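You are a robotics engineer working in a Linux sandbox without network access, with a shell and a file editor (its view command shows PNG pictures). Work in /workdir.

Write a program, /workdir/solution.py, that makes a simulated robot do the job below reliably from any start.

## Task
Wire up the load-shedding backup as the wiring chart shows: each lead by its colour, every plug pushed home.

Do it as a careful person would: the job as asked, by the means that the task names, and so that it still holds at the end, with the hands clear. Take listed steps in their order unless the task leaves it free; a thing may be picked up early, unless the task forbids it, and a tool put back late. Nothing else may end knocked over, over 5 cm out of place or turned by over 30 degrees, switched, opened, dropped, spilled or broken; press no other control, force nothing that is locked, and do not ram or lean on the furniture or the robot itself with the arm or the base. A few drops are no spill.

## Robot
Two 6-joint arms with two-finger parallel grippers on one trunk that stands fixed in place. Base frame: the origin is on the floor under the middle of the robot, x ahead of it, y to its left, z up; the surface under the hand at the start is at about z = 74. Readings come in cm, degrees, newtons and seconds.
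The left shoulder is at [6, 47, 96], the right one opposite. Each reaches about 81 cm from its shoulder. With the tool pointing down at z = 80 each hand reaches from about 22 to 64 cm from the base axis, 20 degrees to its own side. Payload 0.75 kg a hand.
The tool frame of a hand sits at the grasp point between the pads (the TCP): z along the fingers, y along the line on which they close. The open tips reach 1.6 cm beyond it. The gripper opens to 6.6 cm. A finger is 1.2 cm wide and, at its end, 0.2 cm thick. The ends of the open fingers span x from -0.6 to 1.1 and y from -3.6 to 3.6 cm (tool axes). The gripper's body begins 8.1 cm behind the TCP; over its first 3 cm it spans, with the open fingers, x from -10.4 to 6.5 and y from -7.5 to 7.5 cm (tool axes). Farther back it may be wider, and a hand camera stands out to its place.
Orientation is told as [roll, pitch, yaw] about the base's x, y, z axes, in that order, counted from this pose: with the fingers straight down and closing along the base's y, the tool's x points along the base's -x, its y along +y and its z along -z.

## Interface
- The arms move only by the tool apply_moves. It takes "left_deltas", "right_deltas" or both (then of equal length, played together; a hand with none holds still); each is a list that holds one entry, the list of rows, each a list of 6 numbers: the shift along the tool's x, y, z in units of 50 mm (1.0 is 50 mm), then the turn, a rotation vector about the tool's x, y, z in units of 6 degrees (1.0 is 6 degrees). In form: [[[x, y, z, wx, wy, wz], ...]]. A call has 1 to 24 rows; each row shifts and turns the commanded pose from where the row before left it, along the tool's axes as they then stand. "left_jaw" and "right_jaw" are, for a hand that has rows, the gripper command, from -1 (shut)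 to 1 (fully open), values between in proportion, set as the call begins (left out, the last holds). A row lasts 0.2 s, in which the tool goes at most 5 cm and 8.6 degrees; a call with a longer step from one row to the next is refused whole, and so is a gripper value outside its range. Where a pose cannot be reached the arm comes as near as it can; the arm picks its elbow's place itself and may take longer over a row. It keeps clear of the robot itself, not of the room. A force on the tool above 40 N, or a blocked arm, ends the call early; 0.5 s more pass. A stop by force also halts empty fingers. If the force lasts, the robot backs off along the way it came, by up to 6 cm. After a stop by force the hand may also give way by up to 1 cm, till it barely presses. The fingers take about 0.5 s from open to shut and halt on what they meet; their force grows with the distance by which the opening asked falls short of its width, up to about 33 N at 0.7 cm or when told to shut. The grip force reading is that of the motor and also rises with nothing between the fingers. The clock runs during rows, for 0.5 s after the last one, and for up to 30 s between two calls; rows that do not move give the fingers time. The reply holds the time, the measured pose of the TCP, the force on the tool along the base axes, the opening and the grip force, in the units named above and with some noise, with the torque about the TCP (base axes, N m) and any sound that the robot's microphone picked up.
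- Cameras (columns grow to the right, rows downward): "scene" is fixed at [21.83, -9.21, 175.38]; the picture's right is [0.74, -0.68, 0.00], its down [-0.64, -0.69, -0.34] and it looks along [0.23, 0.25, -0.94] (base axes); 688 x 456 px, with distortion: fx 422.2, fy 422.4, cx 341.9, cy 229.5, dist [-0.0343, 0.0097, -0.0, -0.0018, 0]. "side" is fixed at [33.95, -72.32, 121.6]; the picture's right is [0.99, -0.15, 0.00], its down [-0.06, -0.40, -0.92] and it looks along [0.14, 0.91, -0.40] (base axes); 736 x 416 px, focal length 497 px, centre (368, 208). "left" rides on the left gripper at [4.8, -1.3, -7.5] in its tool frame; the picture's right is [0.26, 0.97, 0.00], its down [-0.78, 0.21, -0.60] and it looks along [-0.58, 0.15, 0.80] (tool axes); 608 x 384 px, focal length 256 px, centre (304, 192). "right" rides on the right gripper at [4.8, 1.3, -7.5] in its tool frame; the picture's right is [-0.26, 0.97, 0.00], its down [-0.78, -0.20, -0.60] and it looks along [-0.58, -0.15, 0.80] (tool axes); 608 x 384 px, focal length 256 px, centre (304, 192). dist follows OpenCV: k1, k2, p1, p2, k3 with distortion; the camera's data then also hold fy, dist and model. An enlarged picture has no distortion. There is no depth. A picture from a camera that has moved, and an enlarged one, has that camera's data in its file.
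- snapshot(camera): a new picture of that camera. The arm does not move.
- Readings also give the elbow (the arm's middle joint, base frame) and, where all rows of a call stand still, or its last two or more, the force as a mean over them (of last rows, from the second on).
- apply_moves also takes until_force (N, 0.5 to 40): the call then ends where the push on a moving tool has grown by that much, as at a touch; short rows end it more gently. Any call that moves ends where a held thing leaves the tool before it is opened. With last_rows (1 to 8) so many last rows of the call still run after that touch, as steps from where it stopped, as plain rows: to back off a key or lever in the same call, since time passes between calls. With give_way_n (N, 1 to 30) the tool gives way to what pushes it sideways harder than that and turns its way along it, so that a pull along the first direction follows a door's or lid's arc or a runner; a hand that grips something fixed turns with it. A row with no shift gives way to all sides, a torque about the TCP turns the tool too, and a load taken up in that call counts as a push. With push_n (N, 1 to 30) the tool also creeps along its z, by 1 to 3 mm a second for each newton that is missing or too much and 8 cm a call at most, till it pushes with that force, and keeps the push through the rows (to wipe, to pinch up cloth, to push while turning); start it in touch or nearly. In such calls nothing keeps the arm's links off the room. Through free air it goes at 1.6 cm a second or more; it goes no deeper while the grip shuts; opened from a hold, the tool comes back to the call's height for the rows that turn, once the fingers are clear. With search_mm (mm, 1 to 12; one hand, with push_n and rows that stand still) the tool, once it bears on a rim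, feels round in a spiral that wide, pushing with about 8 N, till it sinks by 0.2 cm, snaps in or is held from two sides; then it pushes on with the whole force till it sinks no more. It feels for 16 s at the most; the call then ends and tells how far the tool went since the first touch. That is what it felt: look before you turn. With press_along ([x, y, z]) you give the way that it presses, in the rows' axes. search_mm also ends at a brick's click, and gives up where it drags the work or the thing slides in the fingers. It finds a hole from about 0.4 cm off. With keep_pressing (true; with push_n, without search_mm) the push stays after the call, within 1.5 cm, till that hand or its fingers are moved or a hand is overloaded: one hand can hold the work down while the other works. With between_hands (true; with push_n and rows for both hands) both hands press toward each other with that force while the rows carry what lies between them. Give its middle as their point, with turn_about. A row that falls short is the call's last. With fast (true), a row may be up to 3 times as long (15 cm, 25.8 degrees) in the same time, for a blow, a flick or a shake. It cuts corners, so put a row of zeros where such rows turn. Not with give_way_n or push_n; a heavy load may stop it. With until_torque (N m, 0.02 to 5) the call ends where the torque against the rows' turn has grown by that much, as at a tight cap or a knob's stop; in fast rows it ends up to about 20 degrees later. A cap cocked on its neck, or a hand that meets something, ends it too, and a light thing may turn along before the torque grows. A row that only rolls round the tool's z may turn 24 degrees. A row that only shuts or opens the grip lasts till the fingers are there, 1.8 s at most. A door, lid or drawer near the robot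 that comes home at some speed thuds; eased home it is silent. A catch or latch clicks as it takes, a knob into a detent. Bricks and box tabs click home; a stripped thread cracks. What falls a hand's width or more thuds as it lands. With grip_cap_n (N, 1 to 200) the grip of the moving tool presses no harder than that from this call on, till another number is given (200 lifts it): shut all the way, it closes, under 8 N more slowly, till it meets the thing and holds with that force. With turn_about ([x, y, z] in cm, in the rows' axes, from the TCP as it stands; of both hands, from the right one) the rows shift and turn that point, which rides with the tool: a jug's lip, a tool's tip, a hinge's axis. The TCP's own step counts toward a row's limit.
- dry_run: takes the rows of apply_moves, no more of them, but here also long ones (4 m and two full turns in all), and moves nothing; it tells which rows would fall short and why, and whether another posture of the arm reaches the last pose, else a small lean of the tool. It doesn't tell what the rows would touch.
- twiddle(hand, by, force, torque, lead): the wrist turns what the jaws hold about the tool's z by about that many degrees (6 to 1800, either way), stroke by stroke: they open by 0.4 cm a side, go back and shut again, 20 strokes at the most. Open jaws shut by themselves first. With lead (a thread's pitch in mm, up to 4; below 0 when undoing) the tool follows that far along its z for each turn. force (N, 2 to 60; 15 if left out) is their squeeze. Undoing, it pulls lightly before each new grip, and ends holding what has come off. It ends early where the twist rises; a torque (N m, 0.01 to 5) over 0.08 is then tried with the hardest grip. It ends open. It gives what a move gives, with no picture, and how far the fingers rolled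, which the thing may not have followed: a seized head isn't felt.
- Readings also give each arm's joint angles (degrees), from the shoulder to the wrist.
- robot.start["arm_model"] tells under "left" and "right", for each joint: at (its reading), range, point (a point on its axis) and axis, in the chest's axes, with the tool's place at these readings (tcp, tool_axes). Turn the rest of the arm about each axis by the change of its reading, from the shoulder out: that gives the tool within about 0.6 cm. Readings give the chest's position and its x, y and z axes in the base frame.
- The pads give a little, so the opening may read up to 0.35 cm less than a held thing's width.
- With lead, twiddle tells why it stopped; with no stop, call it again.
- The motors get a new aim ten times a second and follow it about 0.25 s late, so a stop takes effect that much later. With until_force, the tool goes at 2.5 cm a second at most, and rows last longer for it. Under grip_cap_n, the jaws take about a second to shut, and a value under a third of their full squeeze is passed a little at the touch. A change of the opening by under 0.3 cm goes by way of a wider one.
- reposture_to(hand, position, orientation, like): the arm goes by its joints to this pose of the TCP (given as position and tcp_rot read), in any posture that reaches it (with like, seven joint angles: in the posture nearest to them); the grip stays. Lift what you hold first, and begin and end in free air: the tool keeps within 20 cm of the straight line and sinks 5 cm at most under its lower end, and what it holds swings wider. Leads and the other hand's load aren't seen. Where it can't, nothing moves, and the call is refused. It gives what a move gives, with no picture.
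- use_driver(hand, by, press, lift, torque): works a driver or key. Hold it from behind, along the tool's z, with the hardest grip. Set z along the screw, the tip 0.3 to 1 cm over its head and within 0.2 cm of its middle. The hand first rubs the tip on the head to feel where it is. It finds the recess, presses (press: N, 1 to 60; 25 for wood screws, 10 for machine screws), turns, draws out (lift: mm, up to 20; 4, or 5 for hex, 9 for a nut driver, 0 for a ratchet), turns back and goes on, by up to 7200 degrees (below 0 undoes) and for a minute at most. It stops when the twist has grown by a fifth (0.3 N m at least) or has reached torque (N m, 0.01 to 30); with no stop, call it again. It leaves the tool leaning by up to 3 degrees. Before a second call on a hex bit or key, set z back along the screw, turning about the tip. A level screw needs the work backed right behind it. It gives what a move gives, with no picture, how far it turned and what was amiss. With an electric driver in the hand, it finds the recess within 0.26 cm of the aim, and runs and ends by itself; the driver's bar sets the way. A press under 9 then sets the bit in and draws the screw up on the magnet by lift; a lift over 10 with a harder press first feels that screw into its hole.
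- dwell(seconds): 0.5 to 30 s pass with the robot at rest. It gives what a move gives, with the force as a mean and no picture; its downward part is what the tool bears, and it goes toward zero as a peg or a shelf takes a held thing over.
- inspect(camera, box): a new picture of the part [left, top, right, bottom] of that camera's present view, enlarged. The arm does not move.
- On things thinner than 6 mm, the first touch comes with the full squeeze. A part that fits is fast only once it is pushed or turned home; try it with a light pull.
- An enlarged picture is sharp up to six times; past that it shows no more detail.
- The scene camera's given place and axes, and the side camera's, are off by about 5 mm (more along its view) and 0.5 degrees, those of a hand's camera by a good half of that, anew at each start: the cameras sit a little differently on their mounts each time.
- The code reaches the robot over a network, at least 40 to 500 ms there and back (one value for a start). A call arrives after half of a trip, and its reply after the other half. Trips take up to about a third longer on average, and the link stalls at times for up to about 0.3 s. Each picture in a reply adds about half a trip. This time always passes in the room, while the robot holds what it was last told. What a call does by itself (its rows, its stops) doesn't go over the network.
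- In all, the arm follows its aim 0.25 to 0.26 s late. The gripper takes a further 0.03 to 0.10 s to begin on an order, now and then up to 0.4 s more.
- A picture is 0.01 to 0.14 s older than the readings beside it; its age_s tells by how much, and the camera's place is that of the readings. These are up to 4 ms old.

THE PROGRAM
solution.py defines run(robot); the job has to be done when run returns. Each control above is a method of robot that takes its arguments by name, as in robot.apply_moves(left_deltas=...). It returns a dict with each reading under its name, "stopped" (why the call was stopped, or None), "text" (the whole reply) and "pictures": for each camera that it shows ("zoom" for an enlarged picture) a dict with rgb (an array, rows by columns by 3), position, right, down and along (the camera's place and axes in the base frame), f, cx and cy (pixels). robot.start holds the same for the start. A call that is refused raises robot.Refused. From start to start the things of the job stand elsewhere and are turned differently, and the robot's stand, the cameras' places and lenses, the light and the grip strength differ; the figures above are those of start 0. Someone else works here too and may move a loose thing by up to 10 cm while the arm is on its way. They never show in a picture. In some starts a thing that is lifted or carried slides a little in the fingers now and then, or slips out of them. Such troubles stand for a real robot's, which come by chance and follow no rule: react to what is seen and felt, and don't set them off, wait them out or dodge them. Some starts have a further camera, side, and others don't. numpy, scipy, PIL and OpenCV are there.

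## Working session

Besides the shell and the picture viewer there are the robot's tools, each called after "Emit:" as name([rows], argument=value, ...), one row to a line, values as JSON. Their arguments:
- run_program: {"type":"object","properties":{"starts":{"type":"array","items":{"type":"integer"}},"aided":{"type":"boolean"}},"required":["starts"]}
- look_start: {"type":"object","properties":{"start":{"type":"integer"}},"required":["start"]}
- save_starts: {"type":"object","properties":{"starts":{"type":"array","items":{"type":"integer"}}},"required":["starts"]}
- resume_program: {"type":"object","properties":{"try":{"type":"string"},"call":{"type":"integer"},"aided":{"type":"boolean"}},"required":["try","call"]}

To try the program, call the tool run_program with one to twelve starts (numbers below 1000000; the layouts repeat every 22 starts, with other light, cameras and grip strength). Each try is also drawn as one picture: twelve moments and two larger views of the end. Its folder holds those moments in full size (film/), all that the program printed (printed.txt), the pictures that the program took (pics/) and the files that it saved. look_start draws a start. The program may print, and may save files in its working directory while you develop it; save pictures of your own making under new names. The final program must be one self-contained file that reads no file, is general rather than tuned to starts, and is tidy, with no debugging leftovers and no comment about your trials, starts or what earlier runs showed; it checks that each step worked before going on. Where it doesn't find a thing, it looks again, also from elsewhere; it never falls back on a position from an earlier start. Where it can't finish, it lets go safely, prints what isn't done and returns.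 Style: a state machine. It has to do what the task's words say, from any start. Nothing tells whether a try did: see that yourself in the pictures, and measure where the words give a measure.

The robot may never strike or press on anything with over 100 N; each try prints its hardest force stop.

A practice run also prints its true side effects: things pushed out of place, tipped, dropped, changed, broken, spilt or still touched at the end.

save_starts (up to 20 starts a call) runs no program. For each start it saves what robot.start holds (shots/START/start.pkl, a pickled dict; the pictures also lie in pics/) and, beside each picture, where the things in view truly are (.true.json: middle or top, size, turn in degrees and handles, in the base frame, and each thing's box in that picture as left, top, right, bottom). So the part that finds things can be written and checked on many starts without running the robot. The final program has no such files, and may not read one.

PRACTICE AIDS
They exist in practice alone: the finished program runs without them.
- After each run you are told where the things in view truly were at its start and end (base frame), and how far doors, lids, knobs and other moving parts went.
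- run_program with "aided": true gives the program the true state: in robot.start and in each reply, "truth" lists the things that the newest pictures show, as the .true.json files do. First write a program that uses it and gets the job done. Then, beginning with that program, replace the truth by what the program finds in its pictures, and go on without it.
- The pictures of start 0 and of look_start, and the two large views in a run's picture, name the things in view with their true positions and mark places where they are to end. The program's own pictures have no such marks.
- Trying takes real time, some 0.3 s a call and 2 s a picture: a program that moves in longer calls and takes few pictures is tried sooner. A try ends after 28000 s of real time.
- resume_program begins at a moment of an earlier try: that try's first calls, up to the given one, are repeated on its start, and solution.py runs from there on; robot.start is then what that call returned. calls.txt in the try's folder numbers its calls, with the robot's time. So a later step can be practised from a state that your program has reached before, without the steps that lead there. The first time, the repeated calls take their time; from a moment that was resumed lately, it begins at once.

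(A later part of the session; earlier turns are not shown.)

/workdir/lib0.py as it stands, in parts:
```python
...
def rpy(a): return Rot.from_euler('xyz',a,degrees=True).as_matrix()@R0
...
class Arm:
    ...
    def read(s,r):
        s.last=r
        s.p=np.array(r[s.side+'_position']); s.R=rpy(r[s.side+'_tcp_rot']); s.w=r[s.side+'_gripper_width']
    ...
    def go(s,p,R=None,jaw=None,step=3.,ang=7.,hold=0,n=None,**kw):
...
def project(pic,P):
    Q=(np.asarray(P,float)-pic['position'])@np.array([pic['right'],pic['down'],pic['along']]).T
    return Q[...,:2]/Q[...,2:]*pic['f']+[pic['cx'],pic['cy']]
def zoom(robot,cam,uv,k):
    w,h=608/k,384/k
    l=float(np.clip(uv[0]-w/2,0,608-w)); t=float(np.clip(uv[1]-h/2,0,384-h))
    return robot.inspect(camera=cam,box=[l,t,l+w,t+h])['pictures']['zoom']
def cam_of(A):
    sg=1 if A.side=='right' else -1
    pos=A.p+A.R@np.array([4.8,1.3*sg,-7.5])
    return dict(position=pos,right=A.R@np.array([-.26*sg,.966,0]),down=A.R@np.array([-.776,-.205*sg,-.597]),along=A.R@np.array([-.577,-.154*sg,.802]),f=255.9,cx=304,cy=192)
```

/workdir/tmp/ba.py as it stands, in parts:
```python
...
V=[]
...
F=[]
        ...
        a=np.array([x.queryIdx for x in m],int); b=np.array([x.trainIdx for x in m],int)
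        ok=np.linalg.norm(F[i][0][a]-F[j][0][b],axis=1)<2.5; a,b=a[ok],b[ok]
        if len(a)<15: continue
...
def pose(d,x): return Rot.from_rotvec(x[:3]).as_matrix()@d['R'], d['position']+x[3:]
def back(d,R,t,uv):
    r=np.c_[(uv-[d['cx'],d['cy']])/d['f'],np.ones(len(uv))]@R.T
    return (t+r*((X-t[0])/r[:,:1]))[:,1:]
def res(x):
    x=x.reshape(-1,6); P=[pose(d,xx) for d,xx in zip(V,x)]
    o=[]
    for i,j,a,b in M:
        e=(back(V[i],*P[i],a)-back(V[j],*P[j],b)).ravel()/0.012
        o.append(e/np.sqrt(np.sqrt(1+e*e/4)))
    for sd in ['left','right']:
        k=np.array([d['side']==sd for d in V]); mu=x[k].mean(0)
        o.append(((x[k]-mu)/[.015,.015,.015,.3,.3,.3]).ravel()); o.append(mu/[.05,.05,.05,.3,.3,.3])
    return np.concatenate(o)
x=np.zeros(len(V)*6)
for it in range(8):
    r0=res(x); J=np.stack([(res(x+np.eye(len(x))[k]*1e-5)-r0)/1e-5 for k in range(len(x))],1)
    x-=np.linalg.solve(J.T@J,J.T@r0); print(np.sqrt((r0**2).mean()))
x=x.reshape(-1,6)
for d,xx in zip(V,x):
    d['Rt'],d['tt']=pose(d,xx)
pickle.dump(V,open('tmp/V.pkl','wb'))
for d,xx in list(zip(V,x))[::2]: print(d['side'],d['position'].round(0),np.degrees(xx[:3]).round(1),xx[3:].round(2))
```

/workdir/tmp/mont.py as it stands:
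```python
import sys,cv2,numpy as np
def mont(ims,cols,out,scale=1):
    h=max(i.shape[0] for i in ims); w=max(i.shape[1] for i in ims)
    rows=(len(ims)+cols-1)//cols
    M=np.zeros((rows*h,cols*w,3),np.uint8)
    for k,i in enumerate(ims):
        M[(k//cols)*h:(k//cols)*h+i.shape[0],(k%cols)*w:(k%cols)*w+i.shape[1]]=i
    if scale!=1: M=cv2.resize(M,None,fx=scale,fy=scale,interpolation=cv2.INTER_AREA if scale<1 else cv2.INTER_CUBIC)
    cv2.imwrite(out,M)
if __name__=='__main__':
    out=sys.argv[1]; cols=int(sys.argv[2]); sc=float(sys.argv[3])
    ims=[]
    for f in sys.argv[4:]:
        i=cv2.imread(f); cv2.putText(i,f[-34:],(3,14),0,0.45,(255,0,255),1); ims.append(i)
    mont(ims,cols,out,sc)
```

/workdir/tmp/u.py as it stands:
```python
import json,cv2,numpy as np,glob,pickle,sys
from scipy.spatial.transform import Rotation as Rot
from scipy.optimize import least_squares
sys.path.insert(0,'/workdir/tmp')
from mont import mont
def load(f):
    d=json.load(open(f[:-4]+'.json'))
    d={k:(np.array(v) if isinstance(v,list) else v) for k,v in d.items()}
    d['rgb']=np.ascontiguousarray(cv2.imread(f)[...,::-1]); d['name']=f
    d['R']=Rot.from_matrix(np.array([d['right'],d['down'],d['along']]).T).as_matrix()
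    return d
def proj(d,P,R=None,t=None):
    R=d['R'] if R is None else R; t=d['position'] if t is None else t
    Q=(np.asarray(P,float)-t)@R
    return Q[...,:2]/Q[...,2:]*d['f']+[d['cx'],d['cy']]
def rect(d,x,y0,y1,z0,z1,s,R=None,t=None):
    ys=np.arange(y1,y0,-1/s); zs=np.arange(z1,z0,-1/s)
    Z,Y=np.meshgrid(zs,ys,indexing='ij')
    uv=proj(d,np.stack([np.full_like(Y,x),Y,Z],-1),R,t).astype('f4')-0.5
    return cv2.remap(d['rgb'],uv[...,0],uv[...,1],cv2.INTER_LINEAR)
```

```bash
cd /workdir; python3 - <<'E'
s=open('tmp/ba.py').read()
a=s.index('def res(x):')
s=s[:a]+'''
def res(x):
    x=x.reshape(-1,6); P=[pose(d,xx) for d,xx in zip(V,x)]
    o=[]
    for i,j,a,b in M:
        pa=back(V[i],*P[i],a)
        o.append((proj(V[j],np.c_[np.full(len(pa),X),pa],*P[j])-b).ravel()/0.4)
    n=sum(map(len,o))
    for sd in ['left','right']:
        k=np.array([d['side']==sd for d in V]); mu=x[k].mean(0)
        o.append(((x[k]-mu)/[.015,.015,.015,.3,.3,.3]).ravel()); o.append(mu/[.05,.05,.05,.3,.3,.3])
    return np.concatenate(o),n
x=np.zeros(len(V)*6)
for it,c in enumerate([100,50,20,10,5,3,2,2,2,2,2,2]):
    r0,n=res(x); J=np.stack([(res(x+np.eye(len(x))[k]*1e-5)[0]-r0)/1e-5 for k in range(len(x))],1)
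    w=np.ones(len(r0)); e=np.repeat(np.linalg.norm(r0[:n].reshape(-1,2),axis=1),2); w[:n]=1/(1+(e/c)**2)**2
    x-=np.linalg.solve(J.T@(J*w[:,None]),J.T@(w*r0)); print(np.median(e),(e<3).mean())
x=x.reshape(-1,6)
for d,xx in zip(V,x):
    d['Rt'],d['tt']=pose(d,xx)
pickle.dump(V,open('tmp/V.pkl','wb'))
for d,xx in list(zip(V,x))[::2]: print(d['side'],d['position'].round(0),np.degrees(xx[:3]).round(1),xx[3:].round(2))
s=25
st=[]
for d in V:
    im=rect(d,X,-35,55,72.5,82,s,d['Rt'],d['tt']).astype('f4'); im[im.sum(-1)==0]=np.nan; st.append(im)
mo=np.nan_to_num(np.nanpercentile(np.array(st),65,axis=0)).astype('u1')[...,::-1].copy()
for y in range(-34,55,2):
    cv2.line(mo,((55-y)*s,0),((55-y)*s,10),(0,255,255)); cv2.putText(mo,str(y),((55-y)*s-8,22),0,.4,(0,255,255))
for z in range(73,82):
    for u in (0,1125): cv2.line(mo,(u,(82-z)*s),(u+10,(82-z)*s),(0,255,255)); cv2.putText(mo,str(z),(u+12,(82-z)*s+4),0,.4,(0,255,255))
cv2.imwrite('tmp/m1.png',np.vstack([mo[:,:1125],mo[:,1125:]]))
'''
s=s.replace("ok=np.linalg.norm(F[i][0][a]-F[j][0][b],axis=1)<2.5;","ok=(np.linalg.norm(F[i][0][a]-F[j][0][b],axis=1)<2.5)&(F[i][0][a][:,1]<80.5);")
open('tmp/ba.py','w').write(s)
E
python3 tmp/ba.py 2>&1 | grep -v Warn
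```

```text
266 15088
22.273878216306823 0.019088016967126194
0.8147665664013954 0.9441277836691411
0.45670584540357895 0.9980779427359491
0.4495448806003296 0.9982767762460233
0.44466092694108894 0.9982767762460233
0.4431982692501236 0.9981442205726405
0.44065559291237827 0.9981442205726405
0.4371059505689346 0.998210498409332
0.43614466495794213 0.998210498409332
0.4359126372943606 0.998210498409332
0.43587961014669185 0.998210498409332
0.43590364066498877 0.998210498409332
right [ 38. -28.  88.] [-0.2  0.7  0.1] [ 0.87 -0.54  0.17]
right [ 38. -17.  88.] [-0.3  0.9  0.1] [ 0.92 -0.59  0.16]
right [38. -5. 88.] [-0.4  1.1  0.3] [ 1.03 -0.62  0.21]
right [38.  7. 88.] [-0.4  1.2  1.1] [ 1.09 -0.57  0.18]
right [35.  1. 81.] [-0.6  1.2  0.2] [ 1.11 -0.62  0.24]
right [ 35. -11.  82.] [-0.6  0.8 -0.1] [ 1.03 -0.66  0.22]
right [ 35. -23.  82.] [-0.6  0.3  0. ] [ 0.91 -0.72  0.13]
right [ 37. -29.  90.] [0.3 0.6 0.3] [ 0.9  -0.41  0.15]
right [37. -6. 91.] [-0.   1.   0.5] [ 1.05 -0.55  0.22]
left [38. 43. 88.] [-0.4 -0.  -0.4] [ 0.37  0.54 -0.13]
left [38. 31. 88.] [-0.4  0.8 -0.3] [ 0.31  0.49 -0.14]
left [38. 19. 88.] [-0.2  1.3 -0.4] [ 0.26  0.51 -0.2 ]
left [38.  7. 88.] [-0.1  1.8 -1. ] [ 0.36  0.62 -0.18]
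left [36.  0. 84.] [ 0.5  2.  -0.7] [ 0.45  0.62 -0.25]
left [35. 13. 82.] [0.5 1.1 0.1] [ 0.35  0.58 -0.38]
left [36. 25. 83.] [0.6 0.9 0.3] [ 0.34  0.59 -0.31]
left [35. 37. 83.] [0.6 0.3 0.3] [ 0.28  0.68 -0.32]
left [36. 45. 83.] [ 0.6  0.3 -0. ] [ 0.31  0.83 -0.22]
left [39. 34. 85.] [0.1 0.9 0.2] [ 0.32  0.6  -0.15]
left [47. 12. 85.] [-0.1  1.6 -0.6] [ 0.36  0.61 -0.16]
right [ 44. -14.  86.] [-0.2  1.   0.1] [ 0.93 -0.56  0.24]
right [40. -3. 86.] [-0.3  1.1  0.4] [ 1.03 -0.61  0.22]
left [44. 35. 86.] [-0.4  0.5 -0.2] [ 0.34  0.49 -0.09]
left [44. 22. 86.] [-0.3  1.  -0.3] [ 0.31  0.55 -0.15]
left [42.  6. 86.] [-0.1  1.8 -0.9] [ 0.39  0.58 -0.13]
```

View /workdir/tmp/m1.png

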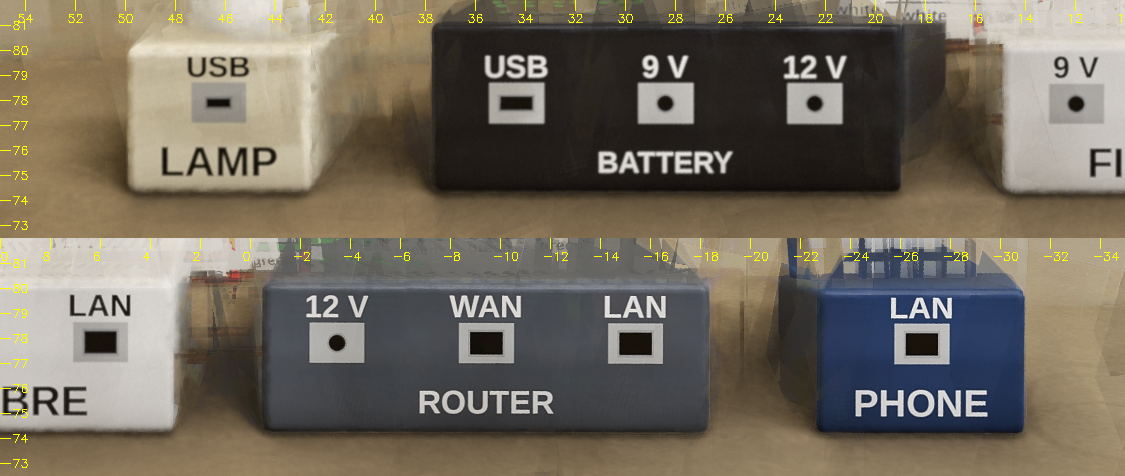

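```bash
cd /workdir; cat > kin.py <<'E'
import numpy as np
from scipy.spatial.transform import Rotation as Rot
IDX=[0,1,3,4,5,6]
class Kin:
    def __init__(s,start,side):
        m=start['arm_model'][side]
        s.at=np.radians(m['at'])[IDX]; s.pt=np.array(m['point'])[IDX]+start['chest position']; s.ax=np.array(m['axis'])[IDX]
        s.ax/=np.linalg.norm(s.ax,axis=1)[:,None]
        s.p0=np.array(m['tcp'])+start['chest position']; s.R0=Rot.from_matrix(np.array(m['tool_axes']).T).as_matrix()
    def fk(s,q):
        R=np.eye(3); t=np.zeros(3); ax=[];pt=[]
        for a,c,d in zip(s.ax,s.pt,q-s.at):
            ax.append(R@a); pt.append(R@c+t)
            Q=Rot.from_rotvec(a*d).as_matrix(); t=R@(c-Q@c)+t; R=R@Q
        p=R@s.p0+t; ax=np.array(ax)
        return p,R@s.R0,np.vstack([np.cross(ax,p-np.array(pt)).T,ax.T])
    def ik(s,p,R,q):
        q=np.array(q,float)
        for i in range(30):
            pp,RR,J=s.fk(q); e=np.r_[p-pp,Rot.from_matrix(R@RR.T).as_rotvec()]
            if np.abs(e).max()<1e-6: break
            d=np.linalg.solve(J,e); q+=d/max(1,np.abs(d).max()/.3)
        return q
E
cat > solution.py <<'E'
import sys,os
sys.path.insert(0,'/workdir')
from lib0 import *
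from kin import *
def run(robot):
    log=[]; rng=np.random.default_rng(0)
    for side,y in [('right',-10),('left',32)]:
        A=Arm(robot,side); K=Kin(robot.start,side)
        def rec(tag):
            r=A.last
            log.append(dict(side=side,tag=tag,p=A.p,R=A.R,q=np.radians(r[side+'_joint angles'])[IDX],cp=A.cp,cR=A.cR,F=r[side+'_contact_force'],T=r[side+'_ft_torque']))
        c=np.array([45,y,84.]); R=rpy([0,-30,0])
        A.go(c,R); rec('init')
        q0=K.ik(c,R,log[-1]['q'])
        for k in range(24):
            q=q0+np.radians(rng.uniform(-1,1,6)*[1.5,1.5,2.5,4,4,4]*(1 if k<12 else .5))
            p,Rr,_=K.fk(q); A.go(p,Rr,n=3); rec('rand')
            if k%4==0: A.go(A.cp,hold=4); rec('hold')
        for k in range(6):
            A.go(c+rng.uniform(-2,2,3),R); rec('away')
            amp=np.radians([1,1.5,2,2,2,2])
            rows=[]
            for a in [1,1,-.8,-.8,.64,.64,-.5,-.5,.38,.38,-.28,-.28,.2,.2,-.1,-.1,0]:
                p,Rr,_=K.fk(q0+a*amp); rows+=A.rows(p,Rr,n=1); A.cp,A.cR=p,Rr
            A.read(robot.apply_moves(**{side+'_deltas':[rows]})); rec('dither')
        A.go([38,y*1.3,95],rpy([0,-20,0]))
    pickle.dump((robot.start,log),open('log.pkl','wb'))
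E
```

```text
(no output)
```

Emit:
run_program(starts=[0,5])

```text
start 0: the program crashed; ended at 50 s after 33 calls; force stops 0; side effects: none; picture: runs/008_start0/film.png
truly, at the start (base frame, cm): blue lead middle [36.6, 37.5, 74.2]; blue plug middle [47.6, 43.4, 74.6], turned -83.0 degrees; blue plug middle [48.7, 34.3, 74.6], turned -83.0 degrees; white lead middle [35.6, 20.7, 74.2]; white plug middle [44.6, 27.9, 74.4], turned -81.0 degrees; white plug middle [48.9, 19.3, 74.5], turned -75.0 degrees; red lead middle [29.7, 18.4, 74.3]; red plug middle [40.6, 23.7, 74.6], turned -85.0 degrees; red plug middle [41.7, 16.6, 74.6], turned -77.0 degrees; green lead middle [38.1, -7.3, 74.3]; green plug middle [49.1, -1.1, 74.6], turned -82.0 degrees; green plug middle [50.4, -10.2, 74.6], turned -82.0 degrees; yellow lead middle [36.9, -12.3, 74.3]; yellow plug middle [48.2, -6.5, 74.6], turned -84.0 degrees; yellow plug middle [49.1, -15.6, 74.6], turned -84.0 degrees
truly, at the end (base frame, cm): blue lead middle [36.6, 37.5, 74.2]; blue plug middle [47.6, 43.4, 74.6], turned -83.0 degrees; blue plug middle [48.7, 34.3, 74.6], turned -83.0 degrees; white lead middle [35.6, 20.7, 74.2]; white plug middle [44.6, 27.9, 74.4], turned -81.0 degrees; white plug middle [48.9, 19.3, 74.5], turned -75.0 degrees; red lead middle [29.7, 18.4, 74.3]; red plug middle [40.6, 23.7, 74.6], turned -85.0 degrees; red plug middle [41.7, 16.6, 74.6], turned -77.0 degrees; green lead middle [38.1, -7.3, 74.3]; green plug middle [49.1, -1.1, 74.6], turned -82.0 degrees; green plug middle [50.4, -10.2, 74.6], turned -82.0 degrees; yellow lead middle [36.9, -12.3, 74.3]; yellow plug middle [48.2, -6.5, 74.6], turned -84.0 degrees; yellow plug middle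 [49.1, -15.6, 74.6], turned -84.0 degrees; wiring chart middle [84.7, 7.7, 87.3], turned -84.0 degrees
Traceback (most recent call last):
  File "solution.py", line 25, in run
    A.read(robot.apply_moves(**{side+'_deltas':[rows]})); rec('dither')
           ~~~~~~~~~~~~~~~~~^^^^^^^^^^^^^^^^^^^^^^^^^^^
Refused: row 3 steps farther than a row can; nothing moved

start 5: the program crashed; ended at 44 s after 33 calls; force stops 0; side effects: none; picture: runs/008_start5/film.png
truly, at the start (base frame, cm): blue lead middle [38.2, 24.4, 74.2]; blue plug middle [49.0, 30.7, 74.6], turned -82.0 degrees; blue plug middle [50.4, 21.6, 74.6], turned -82.0 degrees; white lead middle [35.1, 6.5, 74.2]; white plug middle [47.0, 9.8, 74.4], turned -96.0 degrees; white plug middle [46.1, 0.7, 74.5], turned -96.0 degrees; red lead middle [33.8, -12.7, 74.6]; red plug middle [45.1, -8.6, 74.6], turned -88.0 degrees; red plug middle [45.5, -17.8, 74.6], turned -88.0 degrees; green lead middle [29.1, -26.1, 74.3]; green plug middle [38.6, -17.8, 74.6], turned -71.0 degrees; green plug middle [41.7, -26.5, 74.6], turned -71.0 degrees; yellow lead middle [29.5, -38.1, 74.3]; yellow plug middle [42.1, -38.7, 74.6], turned -114.0 degrees; yellow plug middle [38.4, -47.1, 74.6], turned -114.0 degrees
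truly, at the end (base frame, cm): blue lead middle [38.2, 24.4, 74.2]; blue plug middle [49.0, 30.7, 74.6], turned -82.0 degrees; blue plug middle [50.4, 21.6, 74.6], turned -82.0 degrees; white lead middle [35.1, 6.5, 74.2]; white plug middle [47.0, 9.8, 74.4], turned -96.0 degrees; white plug middle [46.1, 0.7, 74.5], turned -96.0 degrees; red lead middle [33.8, -12.7, 74.6]; red plug middle [45.1, -8.6, 74.6], turned -88.0 degrees; red plug middle [45.5, -17.8, 74.6], turned -88.0 degrees; green lead middle [29.1, -26.1, 74.3]; green plug middle [38.6, -17.8, 74.6], turned -71.0 degrees; green plug middle [41.7, -26.5, 74.6], turned -71.0 degrees; yellow lead middle [29.5, -38.1, 74.3]; yellow plug middle [42.1, -38.7, 74.6], turned -114.0 degrees; yellow plug middle [38.4, -47.1, 74.6], turned -114.0 degrees; wiring chart middle [78.9, 1.0, 87.3], turned -79.0 degrees
Traceback (most recent call last):
  File "solution.py", line 25, in run
    A.read(robot.apply_moves(**{side+'_deltas':[rows]})); rec('dither')
           ~~~~~~~~~~~~~~~~~^^^^^^^^^^^^^^^^^^^^^^^^^^^
Refused: row 3 steps farther than a row can; nothing moved
```

```bash
cd /workdir; cat > tmp/fr.py <<'E'
import sys; sys.path.insert(0,'tmp'); sys.path.insert(0,'.')
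from u import *
from kin import *
np.set_printoptions(suppress=True,linewidth=200)
import matplotlib; matplotlib.use('Agg'); import matplotlib.pyplot as plt
fig,ax=plt.subplots(4,6,figsize=(18,10)); row=0
for f in sorted(glob.glob('runs/*/log.pkl'))[-2:]:
    st,L=pickle.load(open(f,'rb'))
    for side in ['right','left']:
        K=Kin(st,side); l=[x for x in L if x['side']==side]
        qm=np.degrees([K.ik(x['p'],x['R'],x['q']) for x in l]); qc=np.degrees([K.ik(x['cp'],x['cR'],x['q']) for x in l]); qr=np.degrees([x['q'] for x in l])
        print(f,side,'ik-read',(qm-qr).mean(0).round(2),(qm-qr).std(0).round(2))
        tag=np.array([x['tag'] for x in l])
        for t,c in [('rand','b'),('hold','g'),('away','r')]:
            k=np.where(tag==t)[0]
            for j in range(6): ax[row,j].plot(qc[k,j]-qm[k-1,j],qc[k,j]-qm[k,j],c+'.'); ax[row,j].grid(True)
        print(np.array([x['p']-x['cp'] for x in l if x['tag']=='dither']).round(2).T)
        row+=1
plt.tight_layout(); plt.savefig('tmp/m1.png',dpi=80)
E
python3 tmp/fr.py
```

```text
Traceback (most recent call last):
  File "/workdir/tmp/fr.py", line 5, in <module>
    import matplotlib; matplotlib.use('Agg'); import matplotlib.pyplot as plt
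    ^^^^^^^^^^^^^^^^^
ModuleNotFoundError: No module named 'matplotlib'
```

```bash
cd /workdir; sed -i 's/amp=np.radians(\[1,1.5,2,2,2,2\])/amp=np.radians([.7,-1.,1.2,1.2,-1.2,1.2])/' solution.py
cat > tmp/fr.py <<'E'
import sys; sys.path.insert(0,'tmp'); sys.path.insert(0,'.')
from u import *
from kin import *
np.set_printoptions(suppress=True,linewidth=200)
W=280;H=200
img=np.full((4*H,6*W,3),255,'u1'); row=0
for f in sorted(glob.glob('runs/*/log.pkl'))[-2:]:
    st,L=pickle.load(open(f,'rb'))
    for side in ['right','left']:
        K=Kin(st,side); l=[x for x in L if x['side']==side]
        qm=np.degrees([K.ik(x['p'],x['R'],x['q']) for x in l]); qc=np.degrees([K.ik(x['cp'],x['cR'],x['q']) for x in l]); qr=np.degrees([x['q'] for x in l])
        print(f,side,'ik-read',(qm-qr).mean(0).round(2),(qm-qr).std(0).round(2))
        tag=np.array([x['tag'] for x in l])
        for j in range(6):
            cx,cy=j*W+W//2,row*H+H//2
            for g in range(-4,5): cv2.line(img,(cx+g*30,cy-90),(cx+g*30,cy+90),(220,220,220) if g else (0,0,0))
            for g in range(-2,3): cv2.line(img,(cx-130,cy+g*40),(cx+130,cy+g*40),(220,220,220) if g else (0,0,0))
            for t,c in [('rand',(255,0,0)),('hold',(0,160,0)),('away',(0,0,255))]:
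                for k in np.where(tag==t)[0]:
                    cv2.circle(img,(int(cx+30*np.clip(qc[k,j]-qm[k-1,j],-4.4,4.4)),int(cy-80*(qc[k,j]-qm[k,j]))),3,c,-1)
        print(np.array([x['p']-x['cp'] for x in l if x['tag']=='dither']).round(2).T)
        row+=1
cv2.imwrite('tmp/m1.png',img)
E
```

```text
(no output)
```

Emit:
run_program(starts=[0,5], aided=true)

```text
start 0: the program ran to its end; ended at 166 s after 88 calls; force stops 0; side effects: none; picture: runs/009_start0/film.png
truly, at the start (base frame, cm): blue lead middle [36.6, 37.5, 74.2]; blue plug middle [47.6, 43.4, 74.6], turned -83.0 degrees; blue plug middle [48.7, 34.3, 74.6], turned -83.0 degrees; white lead middle [35.6, 20.7, 74.2]; white plug middle [44.6, 27.9, 74.4], turned -81.0 degrees; white plug middle [48.9, 19.3, 74.5], turned -75.0 degrees; red lead middle [29.7, 18.4, 74.3]; red plug middle [40.6, 23.7, 74.6], turned -85.0 degrees; red plug middle [41.7, 16.6, 74.6], turned -77.0 degrees; green lead middle [38.1, -7.3, 74.3]; green plug middle [49.1, -1.1, 74.6], turned -82.0 degrees; green plug middle [50.4, -10.2, 74.6], turned -82.0 degrees; yellow lead middle [36.9, -12.3, 74.3]; yellow plug middle [48.2, -6.5, 74.6], turned -84.0 degrees; yellow plug middle [49.1, -15.6, 74.6], turned -84.0 degrees
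truly, at the end (base frame, cm): blue lead middle [36.6, 37.5, 74.2]; blue plug middle [47.6, 43.4, 74.6], turned -83.0 degrees; blue plug middle [48.7, 34.3, 74.6], turned -83.0 degrees; white lead middle [35.6, 20.7, 74.2]; white plug middle [44.6, 27.9, 74.4], turned -81.0 degrees; white plug middle [48.9, 19.3, 74.5], turned -75.0 degrees; red lead middle [29.7, 18.4, 74.3]; red plug middle [40.6, 23.7, 74.6], turned -85.0 degrees; red plug middle [41.7, 16.6, 74.6], turned -77.0 degrees; green lead middle [38.1, -7.3, 74.3]; green plug middle [49.1, -1.1, 74.6], turned -82.0 degrees; green plug middle [50.4, -10.2, 74.6], turned -82.0 degrees; yellow lead middle [36.9, -12.3, 74.3]; yellow plug middle [48.2, -6.5, 74.6], turned -84.0 degrees; yellow plug middle [49.1, -15.6, 74.6], turned -84.0 degrees

start 5: the program ran to its end; ended at 148 s after 88 calls; force stops 0; side effects: none; picture: runs/009_start5/film.png
truly, at the start (base frame, cm): blue lead middle [38.2, 24.4, 74.2]; blue plug middle [49.0, 30.7, 74.6], turned -82.0 degrees; blue plug middle [50.4, 21.6, 74.6], turned -82.0 degrees; white lead middle [35.1, 6.5, 74.2]; white plug middle [47.0, 9.8, 74.4], turned -96.0 degrees; white plug middle [46.1, 0.7, 74.5], turned -96.0 degrees; red lead middle [33.8, -12.7, 74.6]; red plug middle [45.1, -8.6, 74.6], turned -88.0 degrees; red plug middle [45.5, -17.8, 74.6], turned -88.0 degrees; green lead middle [29.1, -26.1, 74.3]; green plug middle [38.6, -17.8, 74.6], turned -71.0 degrees; green plug middle [41.7, -26.5, 74.6], turned -71.0 degrees; yellow lead middle [29.5, -38.1, 74.3]; yellow plug middle [42.1, -38.7, 74.6], turned -114.0 degrees; yellow plug middle [38.4, -47.1, 74.6], turned -114.0 degrees
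truly, at the end (base frame, cm): blue lead middle [38.2, 24.4, 74.2]; blue plug middle [49.0, 30.7, 74.6], turned -82.0 degrees; blue plug middle [50.4, 21.6, 74.6], turned -82.0 degrees; white lead middle [35.1, 6.5, 74.2]; white plug middle [47.0, 9.8, 74.4], turned -96.0 degrees; white plug middle [46.1, 0.7, 74.5], turned -96.0 degrees; red lead middle [33.8, -12.7, 74.6]; red plug middle [45.1, -8.6, 74.6], turned -88.0 degrees; red plug middle [45.5, -17.8, 74.6], turned -88.0 degrees; green lead middle [29.1, -26.1, 74.3]; green plug middle [38.6, -17.8, 74.6], turned -71.0 degrees; green plug middle [41.7, -26.5, 74.6], turned -71.0 degrees; yellow lead middle [29.5, -38.1, 74.3]; yellow plug middle [42.1, -38.7, 74.6], turned -114.0 degrees; yellow plug middle [38.4, -47.1, 74.6], turned -114.0 degrees; wiring chart middle [78.9, 1.0, 87.3], turned -79.0 degrees
```

```bash
cd /workdir; python3 tmp/fr.py
```

```text
runs/009_start0/log.pkl right ik-read [ 0.03 -0.03  0.06 -0.05 -0.    0.07] [0.03 0.04 0.05 0.07 0.06 0.07]
[[-0.18 -0.06 -0.14 -0.05 -0.16 -0.13]
 [-0.16 -0.1  -0.24 -0.08  0.03 -0.1 ]
 [-0.69 -0.44 -0.42 -0.14 -0.02  0.05]]
runs/009_start0/log.pkl left ik-read [ 0.01 -0.03  0.07 -0.08 -0.02  0.09] [0.04 0.04 0.05 0.13 0.06 0.14]
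[[ 0.13 -0.03  0.1  -0.05  0.17  0.11]
 [-0.05  0.01  0.11  0.11 -0.04  0.12]
 [ 0.19 -0.15 -0.09 -0.09  0.09 -0.13]]
runs/009_start5/log.pkl right ik-read [-0.01  0.02  0.01 -0.02 -0.02  0.03] [0.03 0.03 0.05 0.05 0.06 0.05]
[[-0.09 -0.21 -0.01 -0.03  0.08  0.05]
 [-0.17 -0.19  0.01 -0.14 -0.07 -0.12]
 [-0.81 -0.81 -0.37 -0.35 -0.08  0.01]]
runs/009_start5/log.pkl left ik-read [-0.    0.01  0.02 -0.09 -0.04  0.11] [0.04 0.04 0.04 0.13 0.06 0.15]
[[-0.03 -0.11 -0.06 -0.12  0.11 -0.2 ]
 [-0.1  -0.16 -0.2  -0.09 -0.2  -0.14]
 [ 0.08  0.06 -0.05 -0.07  0.19 -0.35]]
```

View /workdir/tmp/m1.png

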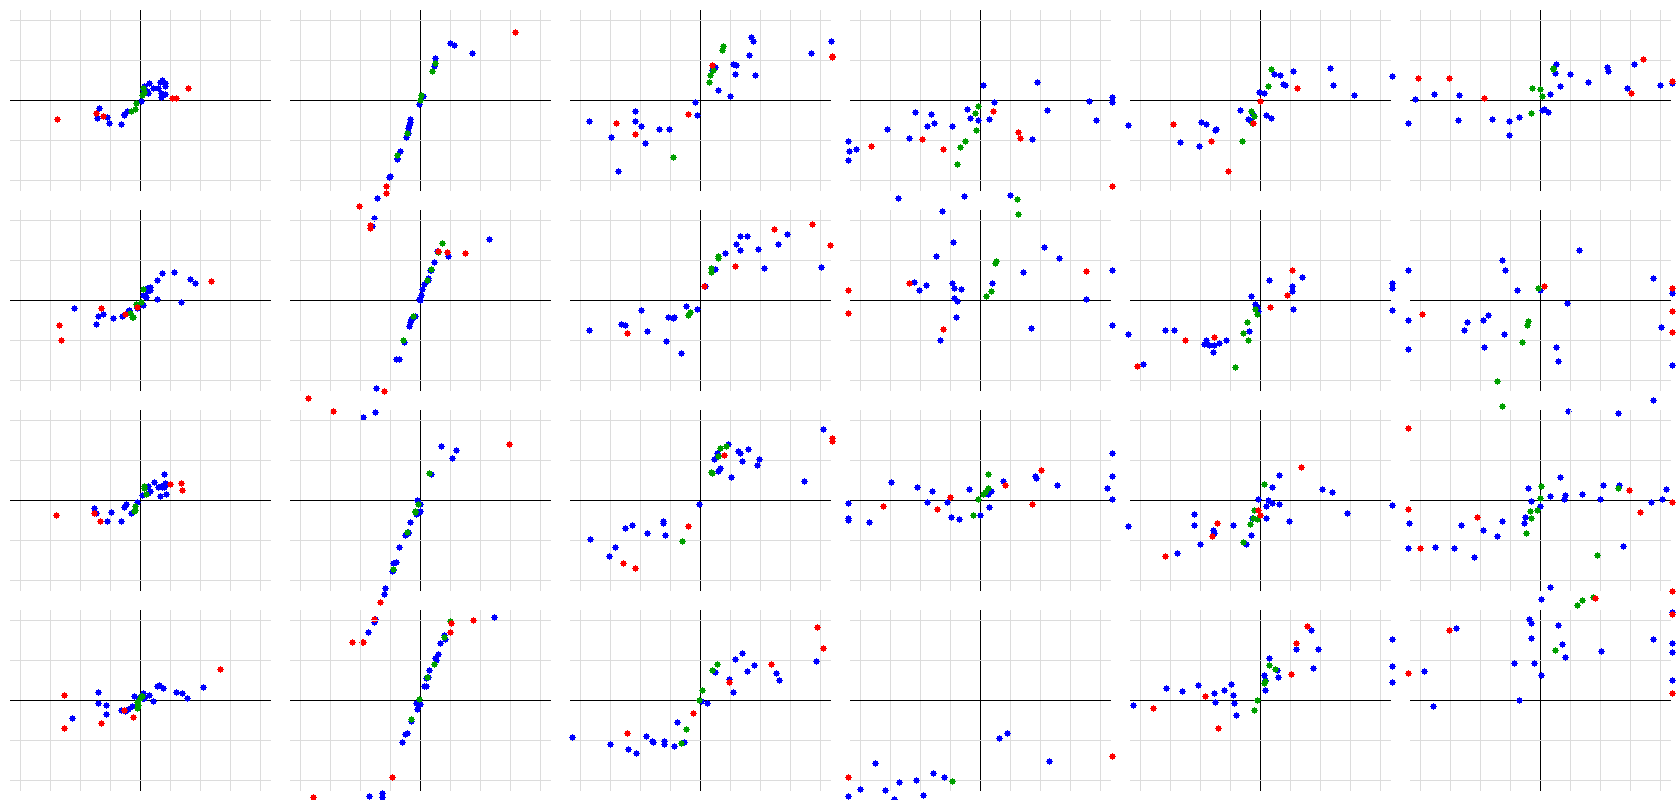

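```bash
cd /workdir; cat > tmp/fr2.py <<'E'
import sys; sys.path.insert(0,'tmp'); sys.path.insert(0,'.')
from u import *
from kin import *
np.set_printoptions(suppress=True,linewidth=200,precision=2,floatmode='fixed',sign=' ')
st,L=pickle.load(open('runs/009_start5/log.pkl','rb'))
side='left'
K=Kin(st,side); l=[x for x in L if x['side']==side]
qm=np.degrees([K.ik(x['p'],x['R'],x['q']) for x in l]); qc=np.degrees([K.ik(x['cp'],x['cR'],x['q']) for x in l])
print(qm[0])
for k,x in enumerate(l):
    if k<16 or k>34: print(x['tag'][:4],qc[k]-qm[k],qm[k]-qm[k-1],np.degrees(Rot.from_matrix(x['R'].T@x['cR']).as_rotvec()))
E
python3 tmp/fr2.py
```

```text
[ 27.48  12.46 124.60 -41.50  19.62  64.67]
init [-0.15  1.07  0.43 -2.09 -0.19  1.32] [-0.00 -1.52 -0.30  0.55  0.08 -0.52] [-0.80  0.61  0.86]
rand [ 0.04  1.03  0.43 -2.59  0.19  2.63] [-0.22  1.46  1.38 -1.03 -2.22  1.60] [-1.06  0.65  0.18]
hold [ 0.04  0.98  0.36 -2.64  0.24  2.65] [-0.00  0.05  0.07  0.05 -0.05 -0.02] [-1.06  0.55  0.18]
rand [ 0.10 -0.42 -0.45 -1.60  0.28  0.90] [ 1.12  0.00 -1.34  4.45  0.32 -3.69] [-0.05 -1.08  0.54]
rand [ 0.02  0.44  0.50 -1.19  0.22  1.09] [ 0.08  0.04  0.67 -0.70  4.94  4.33] [-0.83  0.45  0.25]
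rand [ 0.02 -1.17 -0.67 -0.80 -0.04 -0.09] [-0.06 -0.08 -1.46 -2.70 -1.43 -3.47] [ 0.63 -1.91  0.40]
rand [-0.05  0.81  0.58 -2.32 -0.07  1.91] [-1.33  0.00  0.85  0.79 -4.13  0.87] [-0.81  0.59  0.54]
hold [-0.07  0.78  0.45 -2.27 -0.00  1.80] [ 0.02  0.03  0.13 -0.06 -0.07  0.11] [-0.81  0.49  0.54]
rand [ 0.06 -1.21  0.33 -1.43  0.08  0.76] [ 0.25 -0.47  2.23 -0.89 -1.58  3.02] [ 0.20 -1.10  0.51]
rand [ 0.08  0.28 -0.56 -1.21  0.42  0.35] [ 1.35  0.01 -2.43 -3.29  4.99 -4.21] [-0.44 -0.44  0.78]
rand [-0.19  0.37  0.24 -1.01  0.19  0.60] [-0.94 -0.05  2.42 -1.12 -1.15  4.15] [-0.62  0.32  0.34]
rand [ 0.09 -0.27 -0.46 -1.85  0.14  1.78] [-1.48  0.00 -3.79  6.07 -3.25 -3.97] [-0.00 -1.05 -0.06]
hold [ 0.04 -0.25 -0.37 -1.51  0.21  1.28] [ 0.05 -0.02 -0.09 -0.34 -0.07  0.50] [-0.09 -0.83  0.09]
rand [ 0.16 -0.06  0.48 -0.97  0.76  0.46] [ 1.97  0.06  3.40 -0.22  6.07 -1.32] [-0.94  0.38  0.68]
rand [-0.23 -1.22 -0.05 -1.30  0.10  0.69] [-2.01 -0.04  0.31 -0.72 -2.69  0.05] [ 0.09 -1.48  0.05]
rand [ 0.01 -0.44 -0.58 -1.03  0.24  0.71] [ 1.56 -0.04 -0.26 -1.67 -0.05  5.00] [ 0.10 -1.11  0.04]
away [-0.13  0.85 -0.42 -1.41  0.32  0.87] [-0.39  0.18 -2.01  3.34  0.72 -3.89] [-0.75  0.10  0.43]
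dith [ 0.01 -0.02 -0.01 -1.25  0.50  1.01] [ 0.28  0.02  2.00 -3.30 -1.14  3.54] [-0.60 -0.20  0.17]
away [-0.22 -0.97  0.64 -1.49  0.04  1.07] [ 0.02  0.04  3.48 -6.79 -1.85  7.16] [-0.15 -0.70  0.09]
dith [ 0.05 -0.02  0.13 -2.19 -0.08  1.69] [-0.05 -0.03 -3.63  7.72  2.43 -7.84] [-0.25 -0.60  0.44]
away [-0.30 -1.42  0.91 -2.10 -0.35  1.27] [-0.99 -1.41  3.00 -1.25 -1.04  0.58] [ 0.10 -1.20  0.35]
dith [-0.03  0.15  0.20 -0.64  0.23  0.06] [ 1.07  1.23 -3.06 -0.30  0.73  1.06] [-0.45  0.20  0.60]
away [-0.35  0.99  0.44 -0.97 -0.10  0.08] [-2.17  0.80  1.95 -7.11 -3.44  5.76] [-0.69  1.01  0.85]
dith [-0.15 -0.45  0.13 -1.54 -0.11  0.81] [ 2.30 -0.20 -1.88  8.01  3.78 -6.51] [-0.05 -0.80  0.44]
```

```bash
cd /workdir; find / \( -iname "*.ttf" -o -iname "*.otf" \) 2>/dev/null | head; cat > tmp/mos.py <<'E'
import sys; sys.path.insert(0,'tmp')
from u import *
V=pickle.load(open('tmp/V.pkl','rb'))
s=60; X=59.5
dev=dict(lamp=(42,51),battery=(18,39),fibre=(2,16),router=(-19.5,0.5),phone=(-32,-22))
out={}
for n,(a,b) in dev.items():
    st=[]
    for d in V:
        if abs(d['tt'][1]-(a+b)/2)>(b-a)/2+3: continue
        im=rect(d,X,a,b,73.5,81.5,s,d['Rt'],d['tt']).astype('f4'); im[im.sum(-1)==0]=np.nan; st.append(im)
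    out[n]=np.nan_to_num(np.nanpercentile(np.array(st),60,axis=0)).astype('u1')
    g=cv2.cvtColor(out[n],cv2.COLOR_RGB2GRAY).astype('f4')
    base=np.median(g[150:400,100:-100]); print(n,'base',base,np.median(out[n][150:400,100:-100],axis=(0,1)))
    hi=np.percentile(g[100:420,60:-60],99 if base<120 else 1)
    m=(g>(base+hi)/2) if base<120 else (g<(base+hi)/2)
    k,lab,stt,ce=cv2.connectedComponentsWithStats(m.astype('u1'))
    for q in sorted(stt[1:].tolist()):
        if 60<q[4]<14000 and q[1]>80 and q[1]+q[3]<420: print('   y %.2f..%.2f z %.2f..%.2f  w %.2f h %.2f'%(b-(q[0]-.5)/s,b-(q[0]+q[2]-.5)/s,81.5-(q[1]+q[3]-.5)/s,81.5-(q[1]-.5)/s,q[2]/s,q[3]/s))
pickle.dump((out,dev,s),open('tmp/mos.pkl','wb'))
r=lambda *k:np.hstack([out[x] for x in k])[...,::-1]
mont([r('lamp','battery'),r('router','phone'),r('fibre')],1,'tmp/m1.png',0.8)
E
python3 tmp/mos.py 2>&1 | grep -v -i "warn\|return"
```

```text
lamp base 175.0 [186. 174. 148.]
   y 48.52..47.71 z 75.01..76.11  w 0.82 h 1.10
   y 47.54..46.52 z 75.01..76.11  w 1.02 h 1.10
   y 47.49..46.79 z 78.94..79.71  w 0.70 h 0.77
   y 46.76..45.79 z 77.71..78.09  w 0.97 h 0.38
   y 46.62..45.96 z 78.96..79.71  w 0.67 h 0.75
   y 46.29..46.01 z 79.61..79.72  w 0.28 h 0.12
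   y 46.29..45.14 z 74.99..76.11  w 1.15 h 1.12
   y 45.79..45.08 z 78.96..79.71  w 0.72 h 0.75
   y 44.89..43.98 z 75.01..76.11  w 0.92 h 1.10
   y 42.52..42.01 z 79.46..79.83  w 0.52 h 0.37
battery base 30.0 [34. 30. 26.]
   y 35.62..34.84 z 78.89..79.81  w 0.78 h 0.92
   y 35.46..33.24 z 77.08..78.71  w 2.22 h 1.63
   y 34.76..34.01 z 78.89..79.81  w 0.75 h 0.92
   y 33.91..33.12 z 78.91..79.81  w 0.78 h 0.90
   y 31.07..30.31 z 75.09..75.96  w 0.77 h 0.87
   y 30.26..29.46 z 75.09..75.96  w 0.80 h 0.87
   y 29.52..28.06 z 75.09..75.96  w 1.47 h 0.87
   y 29.49..27.27 z 77.08..78.71  w 2.22 h 1.63
   y 29.32..28.68 z 78.89..79.81  w 0.65 h 0.92
   y 28.31..27.49 z 78.89..79.79  w 0.82 h 0.90
   y 28.02..27.32 z 75.09..75.96  w 0.70 h 0.87
   y 27.24..26.49 z 75.09..75.96  w 0.75 h 0.87
   y 26.46..25.73 z 75.09..75.97  w 0.73 h 0.88
   y 23.66..23.04 z 78.88..79.79  w 0.62 h 0.92
   y 23.54..21.32 z 77.06..78.71  w 2.22 h 1.65
   y 22.99..22.36 z 78.88..79.81  w 0.63 h 0.93
   y 21.99..21.16 z 78.88..79.79  w 0.83 h 0.92
fibre base 192.0 [195. 191. 185.]
   y 12.84..12.29 z 78.91..79.74  w 0.55 h 0.83
   y 12.31..11.64 z 77.53..78.19  w 0.67 h 0.67
   y 11.81..11.12 z 78.94..79.72  w 0.68 h 0.78
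   y 11.41..10.59 z 74.94..76.06  w 0.82 h 1.12
   y 10.38..10.18 z 74.94..76.06  w 0.20 h 1.12
   y 9.89..8.91 z 74.94..76.06  w 0.98 h 1.12
   y 8.69..7.69 z 74.94..76.06  w 1.00 h 1.12
   y 7.46..6.56 z 74.94..76.06  w 0.90 h 1.12
   y 7.21..6.59 z 78.91..79.74  w 0.62 h 0.83
   y 6.66..5.34 z 77.39..78.31  w 1.32 h 0.92
   y 6.47..5.71 z 78.91..79.72  w 0.77 h 0.82
   y 5.53..4.82 z 78.91..79.72  w 0.70 h 0.82
router base 71.0 [69. 71. 75.]
   y -2.24..-2.83 z 78.84..79.72  w 0.58 h 0.88
   y -2.36..-4.54 z 77.03..78.64  w 2.18 h 1.62
   y -2.89..-3.51 z 78.84..79.72  w 0.62 h 0.88
   y -3.91..-4.71 z 78.84..79.71  w 0.80 h 0.87
   y -6.78..-7.57 z 75.01..75.91  w 0.80 h 0.90
   y -7.68..-8.56 z 74.99..75.92  w 0.88 h 0.93
   y -7.96..-9.14 z 78.84..79.72  w 1.18 h 0.88
   y -8.34..-10.54 z 77.01..78.62  w 2.20 h 1.62
   y -8.71..-9.49 z 74.99..75.91  w 0.78 h 0.92
   y -9.12..-9.96 z 78.84..79.72  w 0.83 h 0.88
   y -9.57..-10.34 z 75.01..75.91  w 0.77 h 0.90
   y -10.06..-10.81 z 78.84..79.72  w 0.75 h 0.88
   y -10.44..-11.18 z 74.99..75.89  w 0.73 h 0.90
   y -11.29..-12.11 z 74.99..75.89  w 0.82 h 0.90
   y -14.18..-14.82 z 78.83..79.71  w 0.65 h 0.88
   y -14.31..-16.49 z 76.99..78.61  w 2.18 h 1.62
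   y -14.89..-15.74 z 78.83..79.71  w 0.85 h 0.88
   y -15.84..-16.61 z 78.83..79.71  w 0.77 h 0.88
phone base 54.0 [38. 55. 87.]
   y -24.21..-25.07 z 74.88..75.92  w 0.87 h 1.05
   y -25.21..-26.12 z 74.88..75.94  w 0.92 h 1.07
   y -25.62..-26.27 z 78.81..79.64  w 0.65 h 0.83
   y -25.76..-27.96 z 76.96..78.59  w 2.20 h 1.63
   y -26.29..-27.36 z 74.86..75.94  w 1.07 h 1.08
   y -26.34..-27.18 z 78.79..79.64  w 0.83 h 0.85
   y -27.29..-28.06 z 78.79..79.64  w 0.77 h 0.85
   y -27.51..-28.41 z 74.88..75.92  w 0.90 h 1.05
   y -28.61..-29.48 z 74.88..75.92  w 0.87 h 1.05
   y -31.73..-31.99 z 76.91..77.08  w 0.27 h 0.17
```

View /workdir/tmp/m1.png

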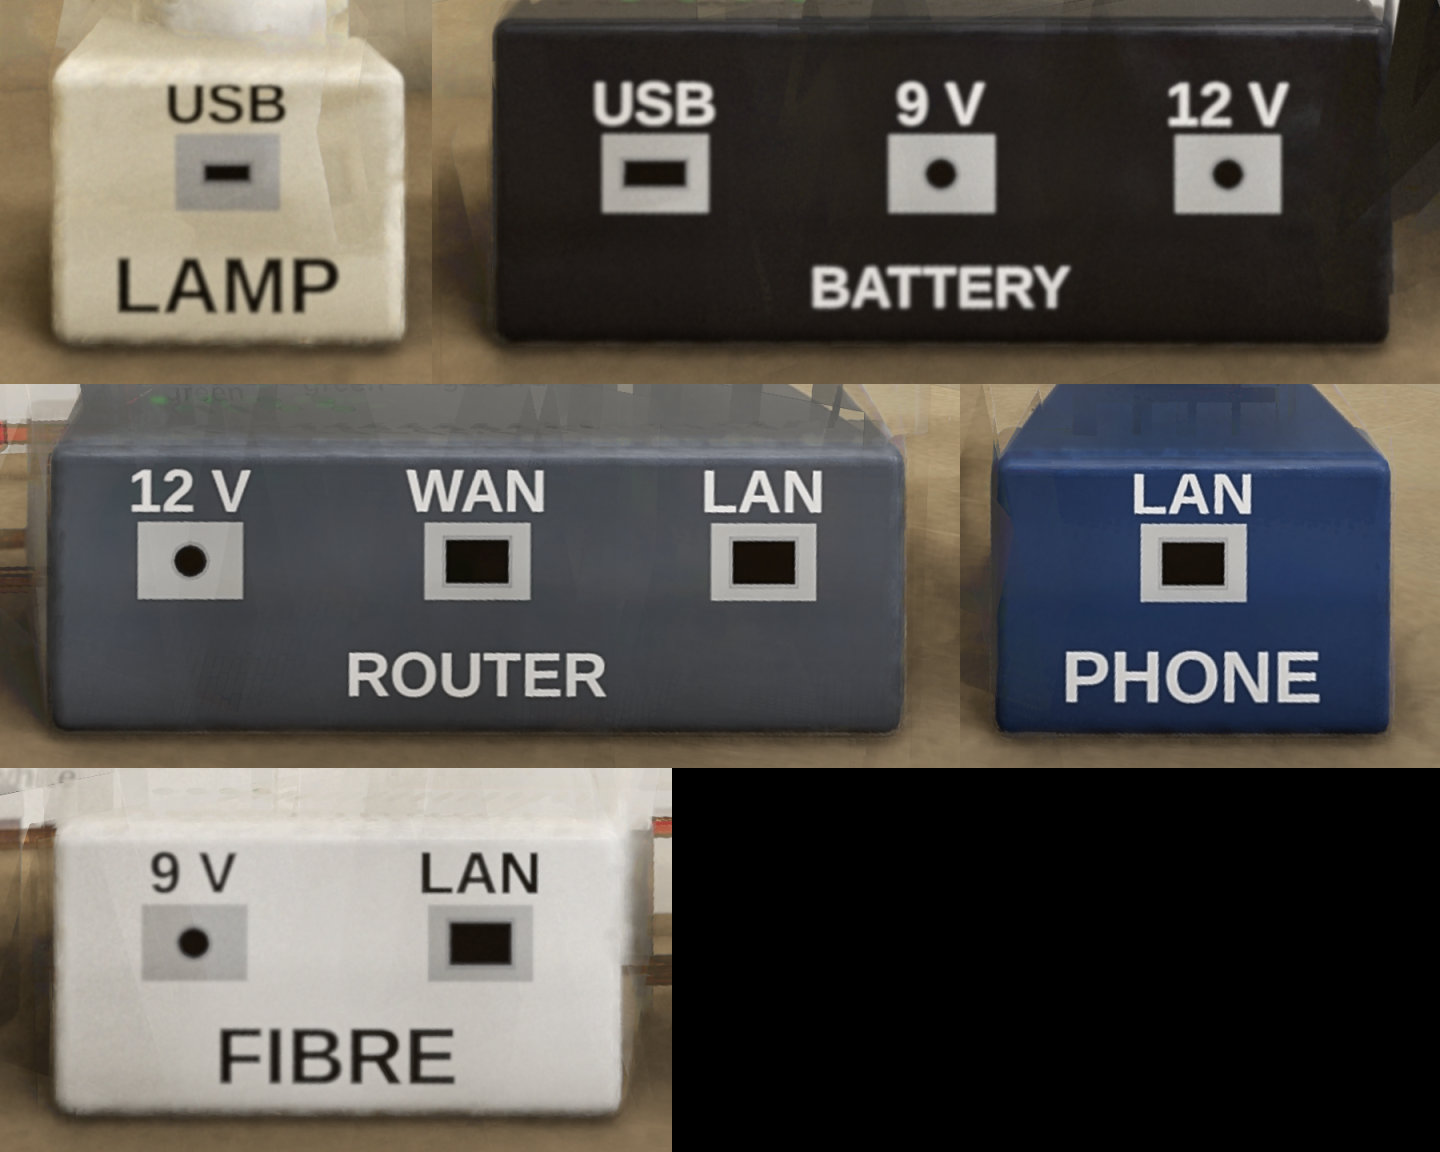

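```bash
cd /workdir; cat > solution.py <<'E'
import sys,os
sys.path.insert(0,'/workdir')
from lib0 import *
from kin import *
def run(robot):
    log=[]
    plugs=[t for t in robot.start['truth'] if 'plug' in t['name']]
    H={s:Arm(robot,s) for s in ['left','right']}
    def shoot(A,tag,pt=None,k=None,**kw):
        z=robot.snapshot(camera=A.side)['pictures'][A.side] if pt is None else zoom(robot,A.side,project(cam_of(A),pt),k)
        log.append(dict(side=A.side,tag=tag,p=A.p,R=A.R,q=A.last[A.side+'_joint angles'],pic=z,w=A.w,**kw))
    for side,sg in [('left',1),('right',-1)]:
        H[side].go([32,30*sg,100],rpy([0,-15,0]))
    for side,sg in [('left',1),('right',-1)]:
        A=H[side]
        A.go([32,20*sg,96],rpy([0,-12,0])); shoot(A,'near')
        A.go([34,20*sg,92],rpy([0,-45,0])); shoot(A,'far')
        shoot(A,'row',[55,8*sg+2,78],2); shoot(A,'row',[55,30*sg+2,78],2)
        mine=[t for t in plugs if t['centre'][1]*sg>4]
        rng=np.random.default_rng(int(abs(A.p[0])*1000))
        for i in rng.permutation(len(mine))[:3]:
            t=mine[i]; c=np.array(t['centre']); R=rpy([0,-28,t['yaw']+90])
            A.go(c+[0,0,12]-R[:,2]*1.0,R,jaw=0.0)
            A.go(c+[0,0,4.5]-R[:,2]*1.0,R); shoot(A,'hover',c,2.5,truth=t)
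            A.go(c+[0,0,12]-R[:,2]*1.0,R)
        A.go([32,30*sg,100],rpy([0,-15,0]),jaw=1)
    pickle.dump((robot.start,log),open('log.pkl','wb'))
E
```

```text
(no output)
```

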